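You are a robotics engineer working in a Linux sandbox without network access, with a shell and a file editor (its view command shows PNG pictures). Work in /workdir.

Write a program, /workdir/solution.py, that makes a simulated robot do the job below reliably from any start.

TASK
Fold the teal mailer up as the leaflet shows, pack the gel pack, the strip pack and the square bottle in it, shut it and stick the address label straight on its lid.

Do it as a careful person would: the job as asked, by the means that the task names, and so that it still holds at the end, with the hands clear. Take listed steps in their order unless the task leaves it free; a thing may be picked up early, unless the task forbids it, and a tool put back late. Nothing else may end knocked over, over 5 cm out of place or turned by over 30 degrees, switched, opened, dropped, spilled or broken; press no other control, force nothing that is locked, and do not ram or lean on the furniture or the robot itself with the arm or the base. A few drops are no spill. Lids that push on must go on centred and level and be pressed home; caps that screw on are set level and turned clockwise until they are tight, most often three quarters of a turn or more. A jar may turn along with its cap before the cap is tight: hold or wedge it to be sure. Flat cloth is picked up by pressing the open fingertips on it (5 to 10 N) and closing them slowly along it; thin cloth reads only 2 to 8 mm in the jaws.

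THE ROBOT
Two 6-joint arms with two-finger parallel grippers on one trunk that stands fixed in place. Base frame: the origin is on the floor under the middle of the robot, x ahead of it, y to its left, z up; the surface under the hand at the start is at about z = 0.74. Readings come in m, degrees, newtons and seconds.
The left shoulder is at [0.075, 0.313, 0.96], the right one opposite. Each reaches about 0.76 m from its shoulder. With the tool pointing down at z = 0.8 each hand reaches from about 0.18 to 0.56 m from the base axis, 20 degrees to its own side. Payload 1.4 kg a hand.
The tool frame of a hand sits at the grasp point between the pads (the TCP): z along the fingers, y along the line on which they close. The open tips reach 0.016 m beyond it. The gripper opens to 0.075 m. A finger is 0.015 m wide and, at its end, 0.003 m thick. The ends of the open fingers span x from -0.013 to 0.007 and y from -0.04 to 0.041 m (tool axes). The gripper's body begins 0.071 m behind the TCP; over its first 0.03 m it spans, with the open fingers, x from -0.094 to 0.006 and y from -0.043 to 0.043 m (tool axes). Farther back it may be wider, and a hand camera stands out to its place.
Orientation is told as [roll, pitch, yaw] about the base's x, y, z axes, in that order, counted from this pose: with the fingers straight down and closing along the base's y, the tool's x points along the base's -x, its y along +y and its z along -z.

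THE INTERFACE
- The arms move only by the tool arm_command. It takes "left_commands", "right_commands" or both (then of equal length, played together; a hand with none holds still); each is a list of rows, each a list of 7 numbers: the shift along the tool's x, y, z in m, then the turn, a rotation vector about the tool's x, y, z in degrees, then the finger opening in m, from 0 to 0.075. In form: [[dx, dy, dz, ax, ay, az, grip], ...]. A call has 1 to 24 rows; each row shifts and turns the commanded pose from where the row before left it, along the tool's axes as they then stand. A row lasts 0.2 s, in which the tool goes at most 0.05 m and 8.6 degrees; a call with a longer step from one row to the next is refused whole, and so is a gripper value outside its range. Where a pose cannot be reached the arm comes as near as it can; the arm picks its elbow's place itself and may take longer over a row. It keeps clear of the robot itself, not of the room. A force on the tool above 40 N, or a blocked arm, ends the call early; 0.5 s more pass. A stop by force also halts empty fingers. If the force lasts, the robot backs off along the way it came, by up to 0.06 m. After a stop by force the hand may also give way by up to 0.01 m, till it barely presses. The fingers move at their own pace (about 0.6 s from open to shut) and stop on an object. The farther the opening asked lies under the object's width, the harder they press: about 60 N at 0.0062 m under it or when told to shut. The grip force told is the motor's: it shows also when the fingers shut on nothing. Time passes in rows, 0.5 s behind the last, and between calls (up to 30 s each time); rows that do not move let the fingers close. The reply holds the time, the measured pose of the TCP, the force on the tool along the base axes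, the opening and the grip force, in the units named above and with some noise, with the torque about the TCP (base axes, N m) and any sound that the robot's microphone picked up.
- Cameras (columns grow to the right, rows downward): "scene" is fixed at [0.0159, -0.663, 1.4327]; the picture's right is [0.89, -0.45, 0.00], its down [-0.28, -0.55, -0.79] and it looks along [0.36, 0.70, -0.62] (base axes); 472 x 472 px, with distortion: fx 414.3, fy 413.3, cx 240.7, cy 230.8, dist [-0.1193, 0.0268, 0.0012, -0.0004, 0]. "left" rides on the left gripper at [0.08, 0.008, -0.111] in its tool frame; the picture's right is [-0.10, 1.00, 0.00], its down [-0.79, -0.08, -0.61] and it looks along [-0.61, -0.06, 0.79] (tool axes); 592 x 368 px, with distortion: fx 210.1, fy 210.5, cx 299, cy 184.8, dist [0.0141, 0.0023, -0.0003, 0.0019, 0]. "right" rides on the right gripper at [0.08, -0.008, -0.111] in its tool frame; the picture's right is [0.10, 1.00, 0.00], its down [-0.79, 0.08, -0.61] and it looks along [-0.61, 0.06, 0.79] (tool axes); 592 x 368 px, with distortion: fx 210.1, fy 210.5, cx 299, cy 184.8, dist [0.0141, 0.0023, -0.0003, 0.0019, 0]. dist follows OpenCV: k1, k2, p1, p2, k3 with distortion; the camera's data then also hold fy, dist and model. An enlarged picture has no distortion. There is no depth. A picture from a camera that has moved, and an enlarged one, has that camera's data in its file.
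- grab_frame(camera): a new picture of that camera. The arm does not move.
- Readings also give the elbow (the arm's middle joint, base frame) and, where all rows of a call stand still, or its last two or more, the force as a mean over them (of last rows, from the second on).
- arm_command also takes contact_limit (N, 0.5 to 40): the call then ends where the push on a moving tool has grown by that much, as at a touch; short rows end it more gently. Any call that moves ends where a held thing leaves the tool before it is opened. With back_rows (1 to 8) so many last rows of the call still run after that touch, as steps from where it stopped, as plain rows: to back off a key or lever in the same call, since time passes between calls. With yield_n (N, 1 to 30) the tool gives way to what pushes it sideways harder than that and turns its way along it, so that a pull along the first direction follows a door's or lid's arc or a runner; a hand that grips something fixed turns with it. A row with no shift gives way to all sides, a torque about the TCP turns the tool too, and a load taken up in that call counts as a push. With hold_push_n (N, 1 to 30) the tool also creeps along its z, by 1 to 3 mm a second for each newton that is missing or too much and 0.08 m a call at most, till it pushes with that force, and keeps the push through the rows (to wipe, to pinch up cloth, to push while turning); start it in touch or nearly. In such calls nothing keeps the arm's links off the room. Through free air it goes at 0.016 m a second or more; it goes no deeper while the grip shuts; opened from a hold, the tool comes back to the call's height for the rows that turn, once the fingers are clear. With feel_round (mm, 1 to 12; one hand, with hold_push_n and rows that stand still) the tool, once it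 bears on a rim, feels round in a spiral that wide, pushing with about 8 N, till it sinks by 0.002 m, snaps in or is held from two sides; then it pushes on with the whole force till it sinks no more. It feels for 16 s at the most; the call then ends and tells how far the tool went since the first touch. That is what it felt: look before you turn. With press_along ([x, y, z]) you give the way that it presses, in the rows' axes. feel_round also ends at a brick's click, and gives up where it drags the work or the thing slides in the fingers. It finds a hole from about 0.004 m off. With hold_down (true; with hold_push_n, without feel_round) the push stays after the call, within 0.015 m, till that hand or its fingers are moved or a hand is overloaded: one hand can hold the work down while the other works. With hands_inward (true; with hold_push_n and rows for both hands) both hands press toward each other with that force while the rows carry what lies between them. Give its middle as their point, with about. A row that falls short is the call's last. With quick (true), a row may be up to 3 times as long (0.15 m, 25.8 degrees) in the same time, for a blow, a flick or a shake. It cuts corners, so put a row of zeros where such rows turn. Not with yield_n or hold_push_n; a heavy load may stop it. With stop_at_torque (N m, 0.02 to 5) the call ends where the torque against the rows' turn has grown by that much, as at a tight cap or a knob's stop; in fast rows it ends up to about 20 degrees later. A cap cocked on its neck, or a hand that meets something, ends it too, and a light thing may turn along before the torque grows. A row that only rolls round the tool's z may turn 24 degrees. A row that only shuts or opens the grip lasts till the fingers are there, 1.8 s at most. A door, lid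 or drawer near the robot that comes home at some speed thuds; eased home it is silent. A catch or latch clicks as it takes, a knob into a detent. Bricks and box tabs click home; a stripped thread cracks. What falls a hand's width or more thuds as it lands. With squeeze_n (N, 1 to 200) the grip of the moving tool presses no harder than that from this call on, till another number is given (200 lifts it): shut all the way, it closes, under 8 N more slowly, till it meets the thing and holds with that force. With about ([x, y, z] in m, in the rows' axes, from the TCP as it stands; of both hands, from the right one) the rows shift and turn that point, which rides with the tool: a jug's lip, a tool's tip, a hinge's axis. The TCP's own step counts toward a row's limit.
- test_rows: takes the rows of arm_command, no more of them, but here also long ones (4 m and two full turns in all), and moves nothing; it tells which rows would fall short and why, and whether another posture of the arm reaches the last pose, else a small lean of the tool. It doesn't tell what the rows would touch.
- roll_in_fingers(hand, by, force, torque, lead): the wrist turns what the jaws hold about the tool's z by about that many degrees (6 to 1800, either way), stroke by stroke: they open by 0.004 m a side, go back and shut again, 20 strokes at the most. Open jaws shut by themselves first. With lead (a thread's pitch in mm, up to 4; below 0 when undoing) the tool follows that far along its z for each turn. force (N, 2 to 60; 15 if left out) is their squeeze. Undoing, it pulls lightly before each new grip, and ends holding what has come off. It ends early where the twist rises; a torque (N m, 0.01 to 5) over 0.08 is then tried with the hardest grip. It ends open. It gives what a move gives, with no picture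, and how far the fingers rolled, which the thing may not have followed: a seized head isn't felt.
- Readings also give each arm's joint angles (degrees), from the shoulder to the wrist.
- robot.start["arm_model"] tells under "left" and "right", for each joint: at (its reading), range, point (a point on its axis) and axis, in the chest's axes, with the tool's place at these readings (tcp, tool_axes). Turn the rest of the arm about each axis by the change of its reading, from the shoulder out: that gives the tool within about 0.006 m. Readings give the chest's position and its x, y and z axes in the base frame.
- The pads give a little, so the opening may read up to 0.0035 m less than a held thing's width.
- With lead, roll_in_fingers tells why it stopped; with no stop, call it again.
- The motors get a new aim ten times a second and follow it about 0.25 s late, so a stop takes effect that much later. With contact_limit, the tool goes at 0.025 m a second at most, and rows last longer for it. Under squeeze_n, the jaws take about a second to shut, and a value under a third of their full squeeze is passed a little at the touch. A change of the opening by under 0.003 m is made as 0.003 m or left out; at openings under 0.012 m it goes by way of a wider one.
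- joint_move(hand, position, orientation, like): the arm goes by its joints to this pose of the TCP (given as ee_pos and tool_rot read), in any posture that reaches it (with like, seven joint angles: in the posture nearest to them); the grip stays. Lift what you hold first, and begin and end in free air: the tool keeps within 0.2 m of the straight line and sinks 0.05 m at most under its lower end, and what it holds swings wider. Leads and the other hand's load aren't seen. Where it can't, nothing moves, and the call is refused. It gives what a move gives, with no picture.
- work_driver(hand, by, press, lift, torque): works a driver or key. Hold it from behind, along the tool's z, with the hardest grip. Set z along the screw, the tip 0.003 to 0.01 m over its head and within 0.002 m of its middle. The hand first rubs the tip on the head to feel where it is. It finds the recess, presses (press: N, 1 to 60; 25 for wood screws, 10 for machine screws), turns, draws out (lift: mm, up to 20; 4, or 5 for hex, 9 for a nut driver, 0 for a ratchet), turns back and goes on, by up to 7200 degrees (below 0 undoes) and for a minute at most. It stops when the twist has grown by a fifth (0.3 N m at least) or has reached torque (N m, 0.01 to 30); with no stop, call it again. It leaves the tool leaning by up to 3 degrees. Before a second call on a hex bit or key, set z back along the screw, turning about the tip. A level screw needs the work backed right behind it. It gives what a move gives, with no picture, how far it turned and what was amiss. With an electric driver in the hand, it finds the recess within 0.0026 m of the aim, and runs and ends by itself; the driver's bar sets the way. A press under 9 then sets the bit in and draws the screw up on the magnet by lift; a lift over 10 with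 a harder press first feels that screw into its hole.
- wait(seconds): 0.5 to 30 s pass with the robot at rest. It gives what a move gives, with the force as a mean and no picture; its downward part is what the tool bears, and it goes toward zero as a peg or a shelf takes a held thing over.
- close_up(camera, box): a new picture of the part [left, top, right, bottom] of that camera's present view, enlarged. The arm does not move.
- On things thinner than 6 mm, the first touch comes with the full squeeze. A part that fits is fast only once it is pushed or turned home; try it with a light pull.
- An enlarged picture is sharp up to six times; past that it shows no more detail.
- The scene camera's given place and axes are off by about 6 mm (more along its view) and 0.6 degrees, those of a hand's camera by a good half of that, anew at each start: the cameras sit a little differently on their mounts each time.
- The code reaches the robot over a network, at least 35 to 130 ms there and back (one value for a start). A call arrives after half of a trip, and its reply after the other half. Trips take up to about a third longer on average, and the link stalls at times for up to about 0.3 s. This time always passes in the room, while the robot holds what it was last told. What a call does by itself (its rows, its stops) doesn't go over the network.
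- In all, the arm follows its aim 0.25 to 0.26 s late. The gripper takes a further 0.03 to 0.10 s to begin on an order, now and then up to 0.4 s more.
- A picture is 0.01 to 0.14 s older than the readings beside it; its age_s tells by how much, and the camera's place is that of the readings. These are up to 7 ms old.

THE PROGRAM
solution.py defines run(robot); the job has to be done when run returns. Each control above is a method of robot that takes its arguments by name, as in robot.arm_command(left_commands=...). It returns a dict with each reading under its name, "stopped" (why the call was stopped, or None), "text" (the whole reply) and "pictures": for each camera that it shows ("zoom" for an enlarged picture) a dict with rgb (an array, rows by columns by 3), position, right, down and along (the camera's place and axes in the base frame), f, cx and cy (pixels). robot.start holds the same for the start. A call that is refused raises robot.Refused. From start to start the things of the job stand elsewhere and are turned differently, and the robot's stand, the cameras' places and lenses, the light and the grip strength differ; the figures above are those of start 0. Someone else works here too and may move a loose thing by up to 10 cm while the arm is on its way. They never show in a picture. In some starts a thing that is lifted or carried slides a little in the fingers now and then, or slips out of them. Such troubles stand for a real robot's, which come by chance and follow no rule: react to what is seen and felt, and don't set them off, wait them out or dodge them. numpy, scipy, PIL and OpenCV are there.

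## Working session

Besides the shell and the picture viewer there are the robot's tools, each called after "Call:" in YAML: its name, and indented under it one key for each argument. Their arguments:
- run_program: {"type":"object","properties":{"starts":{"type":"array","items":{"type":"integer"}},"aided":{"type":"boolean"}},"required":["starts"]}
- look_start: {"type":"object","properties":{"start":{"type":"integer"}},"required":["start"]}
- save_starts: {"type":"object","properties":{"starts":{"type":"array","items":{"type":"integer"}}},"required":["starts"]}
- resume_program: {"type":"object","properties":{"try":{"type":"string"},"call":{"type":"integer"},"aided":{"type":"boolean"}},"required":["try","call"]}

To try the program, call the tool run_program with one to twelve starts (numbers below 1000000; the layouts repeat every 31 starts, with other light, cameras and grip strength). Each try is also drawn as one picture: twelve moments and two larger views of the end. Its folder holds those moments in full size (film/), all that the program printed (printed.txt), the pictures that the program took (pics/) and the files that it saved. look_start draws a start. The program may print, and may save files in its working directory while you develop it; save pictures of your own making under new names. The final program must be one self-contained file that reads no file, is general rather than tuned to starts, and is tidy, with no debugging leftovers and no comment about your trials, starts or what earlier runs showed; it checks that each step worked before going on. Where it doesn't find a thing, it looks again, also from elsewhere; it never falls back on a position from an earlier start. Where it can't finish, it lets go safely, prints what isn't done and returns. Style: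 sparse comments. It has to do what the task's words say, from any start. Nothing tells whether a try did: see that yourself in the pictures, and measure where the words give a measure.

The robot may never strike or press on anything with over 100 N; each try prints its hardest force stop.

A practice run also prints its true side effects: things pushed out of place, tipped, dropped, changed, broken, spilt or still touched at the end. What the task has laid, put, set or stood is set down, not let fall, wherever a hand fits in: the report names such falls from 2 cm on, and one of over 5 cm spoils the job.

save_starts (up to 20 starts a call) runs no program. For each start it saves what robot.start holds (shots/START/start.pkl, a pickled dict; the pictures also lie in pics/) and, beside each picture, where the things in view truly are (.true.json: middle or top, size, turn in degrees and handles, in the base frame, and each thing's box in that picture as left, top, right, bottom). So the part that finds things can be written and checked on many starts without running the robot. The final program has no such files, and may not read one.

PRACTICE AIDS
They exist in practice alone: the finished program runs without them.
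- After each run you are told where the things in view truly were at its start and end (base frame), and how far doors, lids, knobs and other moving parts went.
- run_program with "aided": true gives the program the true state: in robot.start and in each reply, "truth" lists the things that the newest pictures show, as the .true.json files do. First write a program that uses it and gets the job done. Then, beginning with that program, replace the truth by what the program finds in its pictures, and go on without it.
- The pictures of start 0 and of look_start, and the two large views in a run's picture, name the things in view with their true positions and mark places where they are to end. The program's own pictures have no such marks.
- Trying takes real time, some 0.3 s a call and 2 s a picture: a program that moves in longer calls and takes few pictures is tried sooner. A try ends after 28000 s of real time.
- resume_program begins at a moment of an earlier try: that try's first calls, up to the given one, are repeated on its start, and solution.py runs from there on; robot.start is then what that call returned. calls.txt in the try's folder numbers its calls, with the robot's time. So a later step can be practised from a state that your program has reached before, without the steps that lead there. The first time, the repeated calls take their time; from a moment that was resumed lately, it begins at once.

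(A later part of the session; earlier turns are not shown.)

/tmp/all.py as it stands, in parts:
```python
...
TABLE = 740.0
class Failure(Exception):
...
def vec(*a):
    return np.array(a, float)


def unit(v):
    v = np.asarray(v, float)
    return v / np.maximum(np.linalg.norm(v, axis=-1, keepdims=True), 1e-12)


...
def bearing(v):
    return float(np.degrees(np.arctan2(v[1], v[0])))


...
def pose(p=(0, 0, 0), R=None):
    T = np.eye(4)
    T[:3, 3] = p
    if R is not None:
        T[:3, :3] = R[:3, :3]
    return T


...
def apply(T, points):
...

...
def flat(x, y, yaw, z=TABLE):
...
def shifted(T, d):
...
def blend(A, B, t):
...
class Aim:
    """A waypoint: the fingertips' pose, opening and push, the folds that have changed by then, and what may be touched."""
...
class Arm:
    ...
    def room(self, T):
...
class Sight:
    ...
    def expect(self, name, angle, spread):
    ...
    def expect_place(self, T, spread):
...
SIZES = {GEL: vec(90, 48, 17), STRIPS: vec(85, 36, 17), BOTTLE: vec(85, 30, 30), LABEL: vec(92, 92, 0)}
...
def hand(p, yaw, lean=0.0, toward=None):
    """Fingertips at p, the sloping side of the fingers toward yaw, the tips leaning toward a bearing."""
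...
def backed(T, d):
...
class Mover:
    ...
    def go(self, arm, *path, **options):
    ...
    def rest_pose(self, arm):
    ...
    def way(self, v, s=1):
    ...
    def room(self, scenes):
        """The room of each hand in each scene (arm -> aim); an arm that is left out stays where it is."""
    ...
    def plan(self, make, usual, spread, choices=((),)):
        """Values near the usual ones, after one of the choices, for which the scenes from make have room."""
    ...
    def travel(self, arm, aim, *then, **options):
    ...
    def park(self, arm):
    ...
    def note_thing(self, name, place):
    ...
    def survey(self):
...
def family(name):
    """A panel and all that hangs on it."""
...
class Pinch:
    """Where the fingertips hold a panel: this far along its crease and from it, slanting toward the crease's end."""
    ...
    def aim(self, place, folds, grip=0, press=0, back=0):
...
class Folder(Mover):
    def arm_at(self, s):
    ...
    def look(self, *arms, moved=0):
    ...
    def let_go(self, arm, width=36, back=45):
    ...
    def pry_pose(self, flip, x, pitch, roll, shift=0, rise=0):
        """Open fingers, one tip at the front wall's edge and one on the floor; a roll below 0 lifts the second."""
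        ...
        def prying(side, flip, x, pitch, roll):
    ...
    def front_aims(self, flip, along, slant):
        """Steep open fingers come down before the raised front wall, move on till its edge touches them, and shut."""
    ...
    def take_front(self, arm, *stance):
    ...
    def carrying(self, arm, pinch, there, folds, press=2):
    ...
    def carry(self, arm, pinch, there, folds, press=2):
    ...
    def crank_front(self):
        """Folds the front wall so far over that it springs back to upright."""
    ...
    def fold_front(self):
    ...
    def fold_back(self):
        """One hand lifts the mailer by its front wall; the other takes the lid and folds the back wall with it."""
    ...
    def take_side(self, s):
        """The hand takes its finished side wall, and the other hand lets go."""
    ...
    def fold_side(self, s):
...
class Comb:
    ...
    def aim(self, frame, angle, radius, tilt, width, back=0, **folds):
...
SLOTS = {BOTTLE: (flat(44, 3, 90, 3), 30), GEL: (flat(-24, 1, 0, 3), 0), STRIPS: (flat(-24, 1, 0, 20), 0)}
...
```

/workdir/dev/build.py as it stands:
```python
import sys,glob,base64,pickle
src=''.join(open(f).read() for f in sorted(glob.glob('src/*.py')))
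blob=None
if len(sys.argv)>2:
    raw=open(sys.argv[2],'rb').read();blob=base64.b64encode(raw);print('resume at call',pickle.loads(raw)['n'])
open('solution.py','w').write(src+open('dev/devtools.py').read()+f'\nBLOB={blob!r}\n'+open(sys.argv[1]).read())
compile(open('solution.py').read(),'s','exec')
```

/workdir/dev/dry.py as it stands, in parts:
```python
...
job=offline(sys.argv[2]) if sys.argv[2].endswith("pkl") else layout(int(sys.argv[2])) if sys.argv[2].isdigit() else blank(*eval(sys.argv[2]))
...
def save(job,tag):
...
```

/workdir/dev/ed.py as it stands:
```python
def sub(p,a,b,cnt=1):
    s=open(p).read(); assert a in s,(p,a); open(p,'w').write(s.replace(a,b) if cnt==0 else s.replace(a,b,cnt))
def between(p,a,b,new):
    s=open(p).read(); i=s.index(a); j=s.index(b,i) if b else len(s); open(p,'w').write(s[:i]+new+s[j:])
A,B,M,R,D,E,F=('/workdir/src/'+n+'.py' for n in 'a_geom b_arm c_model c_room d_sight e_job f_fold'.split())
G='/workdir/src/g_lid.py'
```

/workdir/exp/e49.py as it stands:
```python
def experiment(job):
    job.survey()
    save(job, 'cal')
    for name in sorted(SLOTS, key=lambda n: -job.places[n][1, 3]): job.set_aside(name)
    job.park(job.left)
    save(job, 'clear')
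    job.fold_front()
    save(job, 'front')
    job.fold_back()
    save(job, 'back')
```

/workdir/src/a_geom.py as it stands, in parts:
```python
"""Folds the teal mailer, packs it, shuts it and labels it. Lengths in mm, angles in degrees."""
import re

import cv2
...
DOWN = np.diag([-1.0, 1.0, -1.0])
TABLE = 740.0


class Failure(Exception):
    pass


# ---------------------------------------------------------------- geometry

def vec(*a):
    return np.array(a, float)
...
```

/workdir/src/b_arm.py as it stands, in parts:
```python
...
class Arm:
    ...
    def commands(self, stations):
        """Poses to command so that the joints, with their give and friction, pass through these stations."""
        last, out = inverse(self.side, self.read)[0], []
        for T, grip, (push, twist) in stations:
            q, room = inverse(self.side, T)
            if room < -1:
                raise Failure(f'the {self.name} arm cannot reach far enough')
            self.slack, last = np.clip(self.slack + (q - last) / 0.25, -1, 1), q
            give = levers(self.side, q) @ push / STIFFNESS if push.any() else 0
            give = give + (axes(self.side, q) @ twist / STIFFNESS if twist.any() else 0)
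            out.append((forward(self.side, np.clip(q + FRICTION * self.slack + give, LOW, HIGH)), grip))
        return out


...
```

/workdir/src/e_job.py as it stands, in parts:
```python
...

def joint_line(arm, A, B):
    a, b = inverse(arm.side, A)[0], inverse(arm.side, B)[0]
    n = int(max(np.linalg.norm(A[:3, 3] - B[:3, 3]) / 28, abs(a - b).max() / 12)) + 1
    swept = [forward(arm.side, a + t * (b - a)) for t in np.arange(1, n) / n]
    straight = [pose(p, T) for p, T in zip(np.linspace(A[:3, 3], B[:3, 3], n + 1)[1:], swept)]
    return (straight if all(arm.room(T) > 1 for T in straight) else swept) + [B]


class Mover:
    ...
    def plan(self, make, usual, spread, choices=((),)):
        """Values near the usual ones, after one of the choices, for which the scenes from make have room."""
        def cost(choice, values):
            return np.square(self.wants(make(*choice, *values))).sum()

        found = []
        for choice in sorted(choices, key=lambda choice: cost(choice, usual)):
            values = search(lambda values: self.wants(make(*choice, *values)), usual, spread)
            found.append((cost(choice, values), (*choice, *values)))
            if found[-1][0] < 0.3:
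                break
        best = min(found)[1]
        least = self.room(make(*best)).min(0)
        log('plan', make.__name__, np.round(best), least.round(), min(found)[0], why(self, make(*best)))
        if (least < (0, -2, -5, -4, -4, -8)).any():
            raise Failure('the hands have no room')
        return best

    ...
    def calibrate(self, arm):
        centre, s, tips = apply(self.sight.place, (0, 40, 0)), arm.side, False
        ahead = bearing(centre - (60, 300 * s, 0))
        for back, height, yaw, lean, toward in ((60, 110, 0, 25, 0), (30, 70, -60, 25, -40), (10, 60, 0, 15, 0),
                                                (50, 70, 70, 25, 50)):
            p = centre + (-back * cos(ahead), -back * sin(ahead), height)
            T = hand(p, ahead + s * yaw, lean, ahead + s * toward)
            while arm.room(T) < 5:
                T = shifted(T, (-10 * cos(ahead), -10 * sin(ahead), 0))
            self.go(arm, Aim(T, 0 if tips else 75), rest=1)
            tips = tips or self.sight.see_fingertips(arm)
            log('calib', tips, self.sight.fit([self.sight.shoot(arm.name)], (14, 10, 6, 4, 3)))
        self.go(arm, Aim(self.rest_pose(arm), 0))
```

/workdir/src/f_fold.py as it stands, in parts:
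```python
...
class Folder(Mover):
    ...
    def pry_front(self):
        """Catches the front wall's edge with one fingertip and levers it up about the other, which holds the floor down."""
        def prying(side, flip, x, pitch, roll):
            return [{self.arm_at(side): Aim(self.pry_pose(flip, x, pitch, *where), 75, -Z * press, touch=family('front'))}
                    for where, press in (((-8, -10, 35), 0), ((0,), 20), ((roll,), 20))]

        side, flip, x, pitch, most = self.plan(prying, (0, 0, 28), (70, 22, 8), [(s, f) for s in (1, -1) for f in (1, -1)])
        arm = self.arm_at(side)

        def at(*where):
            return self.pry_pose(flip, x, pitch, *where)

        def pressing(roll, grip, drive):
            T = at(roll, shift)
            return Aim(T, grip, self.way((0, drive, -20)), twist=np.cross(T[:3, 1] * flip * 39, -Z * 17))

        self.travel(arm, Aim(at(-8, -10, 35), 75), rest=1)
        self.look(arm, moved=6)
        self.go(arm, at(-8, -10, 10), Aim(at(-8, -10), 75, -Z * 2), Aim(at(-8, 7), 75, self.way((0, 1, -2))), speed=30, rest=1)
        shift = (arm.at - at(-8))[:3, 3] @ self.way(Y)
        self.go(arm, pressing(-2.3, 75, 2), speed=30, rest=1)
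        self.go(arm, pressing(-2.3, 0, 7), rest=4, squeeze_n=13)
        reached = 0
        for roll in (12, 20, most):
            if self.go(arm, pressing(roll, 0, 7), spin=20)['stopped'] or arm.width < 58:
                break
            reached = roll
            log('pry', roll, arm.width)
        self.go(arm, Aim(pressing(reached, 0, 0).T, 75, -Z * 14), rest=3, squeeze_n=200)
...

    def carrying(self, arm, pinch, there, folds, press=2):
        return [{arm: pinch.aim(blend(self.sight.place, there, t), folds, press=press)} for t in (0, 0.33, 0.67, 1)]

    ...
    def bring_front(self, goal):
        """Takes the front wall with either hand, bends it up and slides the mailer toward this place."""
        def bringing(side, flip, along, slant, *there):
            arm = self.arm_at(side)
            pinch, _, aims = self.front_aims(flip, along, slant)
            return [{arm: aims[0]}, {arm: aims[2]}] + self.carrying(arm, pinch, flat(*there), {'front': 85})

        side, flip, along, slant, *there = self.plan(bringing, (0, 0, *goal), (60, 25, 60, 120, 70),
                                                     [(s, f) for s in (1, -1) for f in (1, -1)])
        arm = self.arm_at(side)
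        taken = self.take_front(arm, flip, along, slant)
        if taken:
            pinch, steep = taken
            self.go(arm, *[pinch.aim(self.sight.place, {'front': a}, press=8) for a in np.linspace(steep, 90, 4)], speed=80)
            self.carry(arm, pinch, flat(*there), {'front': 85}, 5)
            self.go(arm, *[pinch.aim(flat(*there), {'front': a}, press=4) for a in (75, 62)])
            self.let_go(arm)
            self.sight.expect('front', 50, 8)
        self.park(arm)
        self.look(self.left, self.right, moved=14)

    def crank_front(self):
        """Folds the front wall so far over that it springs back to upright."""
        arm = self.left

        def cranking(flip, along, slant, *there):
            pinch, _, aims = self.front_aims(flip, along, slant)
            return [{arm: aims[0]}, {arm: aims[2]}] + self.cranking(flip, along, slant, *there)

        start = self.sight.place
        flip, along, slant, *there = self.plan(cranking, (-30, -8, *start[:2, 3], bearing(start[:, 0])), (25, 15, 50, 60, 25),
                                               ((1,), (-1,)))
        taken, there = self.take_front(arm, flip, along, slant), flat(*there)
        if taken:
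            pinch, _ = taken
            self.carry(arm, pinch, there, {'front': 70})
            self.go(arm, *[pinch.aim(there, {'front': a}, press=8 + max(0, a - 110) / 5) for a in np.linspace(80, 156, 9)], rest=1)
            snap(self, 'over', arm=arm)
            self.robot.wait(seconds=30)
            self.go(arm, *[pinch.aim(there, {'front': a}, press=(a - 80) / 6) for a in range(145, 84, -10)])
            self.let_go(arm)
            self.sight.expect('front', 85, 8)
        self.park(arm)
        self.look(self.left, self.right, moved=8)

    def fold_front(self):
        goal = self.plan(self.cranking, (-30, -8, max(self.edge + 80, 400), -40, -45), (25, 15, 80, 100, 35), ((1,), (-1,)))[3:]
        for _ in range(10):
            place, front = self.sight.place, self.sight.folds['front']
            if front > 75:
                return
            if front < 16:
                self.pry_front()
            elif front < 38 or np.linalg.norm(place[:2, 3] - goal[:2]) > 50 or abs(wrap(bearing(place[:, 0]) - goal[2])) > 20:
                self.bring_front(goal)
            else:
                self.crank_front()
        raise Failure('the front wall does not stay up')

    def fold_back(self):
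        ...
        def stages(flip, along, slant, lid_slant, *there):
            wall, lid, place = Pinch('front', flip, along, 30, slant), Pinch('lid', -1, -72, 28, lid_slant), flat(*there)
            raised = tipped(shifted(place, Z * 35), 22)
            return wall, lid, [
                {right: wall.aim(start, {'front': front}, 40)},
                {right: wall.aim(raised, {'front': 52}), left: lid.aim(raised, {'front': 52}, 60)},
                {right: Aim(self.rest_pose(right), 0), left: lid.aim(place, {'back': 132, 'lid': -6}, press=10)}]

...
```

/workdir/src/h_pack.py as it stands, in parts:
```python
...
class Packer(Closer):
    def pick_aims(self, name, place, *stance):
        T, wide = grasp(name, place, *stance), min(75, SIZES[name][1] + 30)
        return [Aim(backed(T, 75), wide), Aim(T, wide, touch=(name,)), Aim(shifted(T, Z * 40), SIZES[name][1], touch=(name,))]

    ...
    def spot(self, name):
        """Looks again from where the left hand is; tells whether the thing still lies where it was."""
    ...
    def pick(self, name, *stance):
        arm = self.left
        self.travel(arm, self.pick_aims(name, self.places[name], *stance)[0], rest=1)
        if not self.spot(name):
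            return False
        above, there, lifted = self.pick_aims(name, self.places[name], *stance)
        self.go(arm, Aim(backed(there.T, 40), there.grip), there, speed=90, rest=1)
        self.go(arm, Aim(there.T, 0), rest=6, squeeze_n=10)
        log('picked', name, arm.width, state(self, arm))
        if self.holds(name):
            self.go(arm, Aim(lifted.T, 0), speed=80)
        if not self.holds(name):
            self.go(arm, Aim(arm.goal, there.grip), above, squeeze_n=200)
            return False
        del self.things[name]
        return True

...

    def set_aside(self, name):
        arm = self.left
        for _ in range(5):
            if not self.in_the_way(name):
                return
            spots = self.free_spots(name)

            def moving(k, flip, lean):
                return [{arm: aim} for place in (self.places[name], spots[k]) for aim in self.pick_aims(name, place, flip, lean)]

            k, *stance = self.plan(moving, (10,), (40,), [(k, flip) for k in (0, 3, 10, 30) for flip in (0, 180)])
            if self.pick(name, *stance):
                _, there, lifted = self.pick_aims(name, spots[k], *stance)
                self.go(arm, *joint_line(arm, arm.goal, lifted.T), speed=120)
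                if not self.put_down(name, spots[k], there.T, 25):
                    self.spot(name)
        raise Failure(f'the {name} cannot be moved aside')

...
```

```bash
cd /workdir && cat > /tmp/p.py <<'E'
exec(open('/workdir/dev/ed.py').read())
H='/workdir/src/h_pack.py'
sub(B,"if room < -1:","if room < -12:")
sub(E,"def joint_line(",'''def in_reach(arm, T):
    """The pose, drawn toward the shoulder as far as the arm needs."""
    inward = unit((vec(60, 300 * arm.side, 0) - T[:3, 3]) * (1, 1, 0))
    return next((E for d in range(0, 200, 8) if arm.room(E := shifted(T, inward * d)) > 6), T)


def joint_line(''')
between(E,"            T = hand(p, ahead + s * yaw","            tips = tips or","            self.go(arm, Aim(in_reach(arm, hand(p, ahead + s * yaw, lean, ahead + s * toward)), 0 if tips else 75), rest=1)\n")
sub(E,"            raise Failure('the hands have no room')","            raise NoRoom('the hands have no room')")
sub(A,"class Failure(Exception):\n    pass\n","class Failure(Exception):\n    pass\n\n\nclass NoRoom(Failure):\n    pass\n")
sub(F,"""        def prying(side, flip, x, pitch, roll):
            return [{self.arm_at(side): Aim(self.pry_pose(flip, x, pitch, *where), 75, -Z * press, touch=family('front'))}
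                    for where, press in (((-8, -10, 35), 0), ((0,), 20), ((roll,), 20))]

        side, flip, x, pitch, most = self.plan(prying, (0, 0, 28), (70, 22, 8), [(s, f) for s in (1, -1) for f in (1, -1)])
        arm = self.arm_at(side)

        def at(*where):
            return self.pry_pose(flip, x, pitch, *where)
""","""        def prying(side, flip, half, x, pitch, roll):
            return [{self.arm_at(side): Aim(self.pry_pose(flip, half * x, pitch, *where), 75, -Z * press, touch=family('front'))}
                    for where, press in (((-8, -10, 35), 0), ((0,), 20), ((roll,), 20))]

        side, flip, half, x, pitch, most = self.plan(prying, (45, 0, 28), (22, 22, 8), SIGNS[3])
        arm = self.arm_at(side)

        def at(*where):
            return self.pry_pose(flip, half * x, pitch, *where)
""")
sub(F,"""        shift = (arm.at - at(-8))[:3, 3] @ self.way(Y)
""","""        cramped = 245 - apply(self.sight.place, Y * -111)[0]
        if cramped > 15:
            self.go(arm, Aim(at(-8, cramped + 10), 75, self.way((0, 1, -2))), at(-8, cramped, 40), speed=40)
            self.sight.expect_place(self.sight.place @ pose(Y * (cramped + 8)), 1)
            return self.look(arm, moved=16)
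        shift = (arm.at - at(-8))[:3, 3] @ self.way(Y)
""")
between(F,"    def carrying(self","    def crank_front(self)",'''    def carrying(self, pinch, there, angles, press, count):
        """Aims that slide the mailer to a place while the front wall's fold goes from one angle to another."""
        return [pinch.aim(blend(self.sight.place, there, t), {'front': np.interp(t, (0, 1), angles)}, press=press)
                for t in np.linspace(0, 1, count)]

    def cranking(self, flip, along, slant, *there):
        pinch = Pinch('front', flip, along, 33, slant)
        aims = [pinch.aim(flat(*there), {'front': front}, press=press) for front, press in ((60, 0), (100, 8), (156, 16))]
        aims[-1].T = shifted(aims[-1].T, Z * 12)
        return [{self.left: aim} for aim in aims]

    def bring_front(self, goal):
        """Takes the front wall with either hand, bends it up and slides the mailer toward this place."""
        def bringing(side, flip, half, along, slant, *there):
            pinch, steep, aims = self.front_aims(flip, half * along, slant)
            aims = aims[:3:2] + self.carrying(pinch, flat(*there), (steep, 90), 7, 4) + [pinch.aim(flat(*there), {'front': 62})]
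            return [{self.arm_at(side): aim} for aim in aims]

        side, flip, half, along, slant, *there = self.plan(bringing, (42, 0, *goal), (20, 25, 60, 120, 70), SIGNS[3])
        arm, there = self.arm_at(side), flat(*there)
        taken = self.take_front(arm, flip, half * along, slant)
        if taken:
            pinch, steep = taken
            self.go(arm, *self.carrying(pinch, there, (steep, 90), 7, 9), speed=100, rest=1)
            self.go(arm, *[pinch.aim(there, {'front': a}, press=4) for a in (75, 62)])
            self.let_go(arm)
            self.sight.expect_place(there, 6)
            self.sight.expect('front', 50, 8)
        self.park(arm)
        self.look(self.left, self.right, moved=14)

''')
sub(F,"""            pinch, _, aims = self.front_aims(flip, along, slant)
            return [{arm: aims[0]}, {arm: aims[2]}] + self.cranking(flip, along, slant, *there)""","""            return [{arm: aim} for aim in self.front_aims(flip, along, slant)[2][:3:2]] + self.cranking(flip, along, slant, *there)""")
sub(F,"""            pinch, _ = taken
            self.carry(arm, pinch, there, {'front': 70})
""","""            pinch, steep = taken
            self.go(arm, *self.carrying(pinch, there, (steep, 70), 3, 4), rest=1)
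            self.sight.expect_place(there, 6)
""")
sub(F,"(-30, -8, *start[:2, 3], bearing(start[:, 0])), (25, 15, 50, 60, 25),\n                                               ((1,), (-1,)))","(-38, -8, *start[:2, 3], bearing(start[:, 0])), (18, 15, 50, 60, 25),\n                                               SIGNS[1])")
sub(F,"(-30, -8, max(self.edge + 80, 400), -40, -45), (25, 15, 80, 100, 35), ((1,), (-1,)))","(-38, -8, max(self.edge + 80, 400), -40, -45), (18, 15, 80, 100, 35), SIGNS[1])")
for p in (F,G): sub(p,"((1,), (-1,))","SIGNS[1]",0)
sub(A,"TABLE = 740.0\n","TABLE = 740.0\nSIGNS = {count: list(itertools.product((1, -1), repeat=count)) for count in (1, 2, 3)}\n")
sub(A,"import re\n","import itertools\nimport re\n")
sub(H,"""        return [Aim(backed(T, 75), wide), Aim(T, wide, touch=(name,)), Aim(shifted(T, Z * 40), SIZES[name][1], touch=(name,))]""",
"""        return [Aim(in_reach(self.left, backed(T, 75)), wide), Aim(T, wide, touch=(name,)),
                Aim(shifted(T, Z * 38), SIZES[name][1], touch=(name,))]""")
sub(H,"Aim(backed(there.T, 40), there.grip)","Aim(backed(there.T, 35), there.grip)")
sub(H,"""            k, *stance = self.plan(moving, (10,), (40,), [(k, flip) for k in (0, 3, 10, 30) for flip in (0, 180)])
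            if self.pick""","""            try:
                k, *stance = self.plan(moving, (10,), (40,), [(k, flip) for k in (0, 3, 10, 30) for flip in (0, 180)])
            except NoRoom:
                self.pull_near(name)
                continue
            if self.pick""")
sub(H,"        for _ in range(5):\n            if not self.in_the_way","        for _ in range(7):\n            if not self.in_the_way")
sub(H,"    def set_aside(self",'''    def pull_near(self, name):
        """Hooks the shut fingertips behind a thing that lies too far out to be grasped, and draws it nearer."""
        arm = self.left

        def pulling(side, yaw, lean, beyond):
            place = self.places[name]
            out = unit((place[:3, 3] - (60, 300, 0)) * (1, 1, 0))
            across = place[:3, 1] * np.sign(place[:3, 1] @ out)
            T = hand(place[:3, 3] + across * (SIZES[name][1] / 2 + beyond) + Z * 7, bearing(out) + side * yaw, lean, bearing(out))
            drawn = shifted(T, -unit(across + out) * (beyond + 60))
            over = shifted(T, Z * (SIZES[name][2] + 8) - out * 10)
            return [{arm: aim} for aim in (Aim(in_reach(arm, backed(over, 50)), 0), Aim(over, 0), Aim(T, 0),
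                                           Aim(drawn, 0, touch=(name,)), Aim(shifted(drawn, Z * 55 + out * 5), 0, touch=(name,)))]

        stance = self.plan(pulling, (40, 42, 32), (50, 20, 22), SIGNS[1])
        self.travel(arm, pulling(*stance)[0][arm], rest=1)
        if self.spot(name):
            self.go(arm, *[scene[arm] for scene in pulling(*stance)[1:]], speed=70, rest=1)
            self.go(arm, in_reach(arm, backed(arm.goal, 50)), rest=1)
            self.note_thing(name, shifted(self.places[name], unit((vec(60, 300, TABLE) - self.places[name][:3, 3])) * 55))
            self.spot(name)

    def set_aside(self''')
sub('/workdir/exp/e49.py',"key=lambda n: -job.places[n][1, 3]","key=lambda n: np.hypot(job.places[n][0, 3] - 60, job.places[n][1, 3] - 400)")
E
python3 /tmp/p.py; time dev/dryall.sh exp/e49.py 2
```

```text
0  231 cpu 17.3
1  188 cpu 15.4
2  230 cpu 17.4
3  225 cpu 19.1
4  230 cpu 43.7
5 moving[0 0 37] 77.16 1l.reach[-27.  87.  14.  78.  37.  88.]=-29 2l.reach[-27.  83.  14.  82.  37.  88.]=-33 250 cpu 24.5
6  234 cpu 14.5
7  227 cpu 43.7
8  275 cpu 66.1
9  234 cpu 15.8
10  224 cpu 20.8
11  225 cpu 17.3
12 moving[0 180 34] 1500.33 1l.reach[-13.  87.  14.  78.  34.  88.]=-157 2l.reach[-13.  84.  14.  82.  34.  88.]=-160|moving[0 180 33] 674.29 1l.reach[-13.  87.  14.  79.  33.  88.]=-102 2l.reach[-13.  83.  14.  82.  33.  88.]=-106|moving[30 180 31] 174.72 1l.reach[-13.  86.  14.  79.  31.  88.]=-48 2l.reach[-13.  82.  14.  83.  31.  88.]=-52 263 cpu 42.9
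13  227 cpu 15.6
14  232 cpu 13.2
15 moving[0 180 50] 26.12 1l.reach[  8.  89.  14.  59. -47. -66.]=-14 1l.table=3 2l.reach[  8.  85.  14.  63. -47. -66.]=-16 4l.table=3 229 cpu 25.6
16 moving[0 180 50] 30.27 1l.reach[  6.  90.  14.  52. -45. -58.]=-16 1l.table=3 2l.reach[  6.  85.  14.  57. -45. -58.]=-18 4l.table=3 237 cpu 22.0
17  248 cpu 41.3
18 moving[0 180 15] 20.04 1l.reach[-8. 85. 14. 81. 15. 89.]=-10 2l.reach[-8. 81. 14. 85. 15. 89.]=-15 254 cpu 24.6
19  231 cpu 14.7
20 route left 163.85 [-60. 68. 127. 50. 27. 50.]|!! Failure: the left arm cannot reach far enough 
21  244 cpu 66.8
22  225 cpu 14.6
23 moving[3 0 28] 146.19 1l.reach[-1. 86. 14. 80. 28. 89.]=-43 2l.reach[-1. 82. 14. 84. 28. 89.]=-47 240 cpu 51.5
24  227 cpu 13.4
25  236 cpu 13.0
26  227 cpu 14.8
27  271 cpu 54.7
28  230 cpu 15.3
29  242 cpu 41.4
30 moving[0 180 50] 483.82 1l.reach[  5.  89.  14.  59. -48. -66.]=-86 1l.table=3 2l.reach[  5.  86.  14.  63. -48. -66.]=-88 4l.table=3|moving[0 180 50] 90.18 1l.reach[  6.  89.  14.  60. -48. -68.]=-33 1l.table=3 2l.reach[  6.  85.  14.  64. -48. -68.]=-35 4l.table=3 224 cpu 62.9
real	8m5.338s
user	14m56.171s
sys	0m4.417s
```

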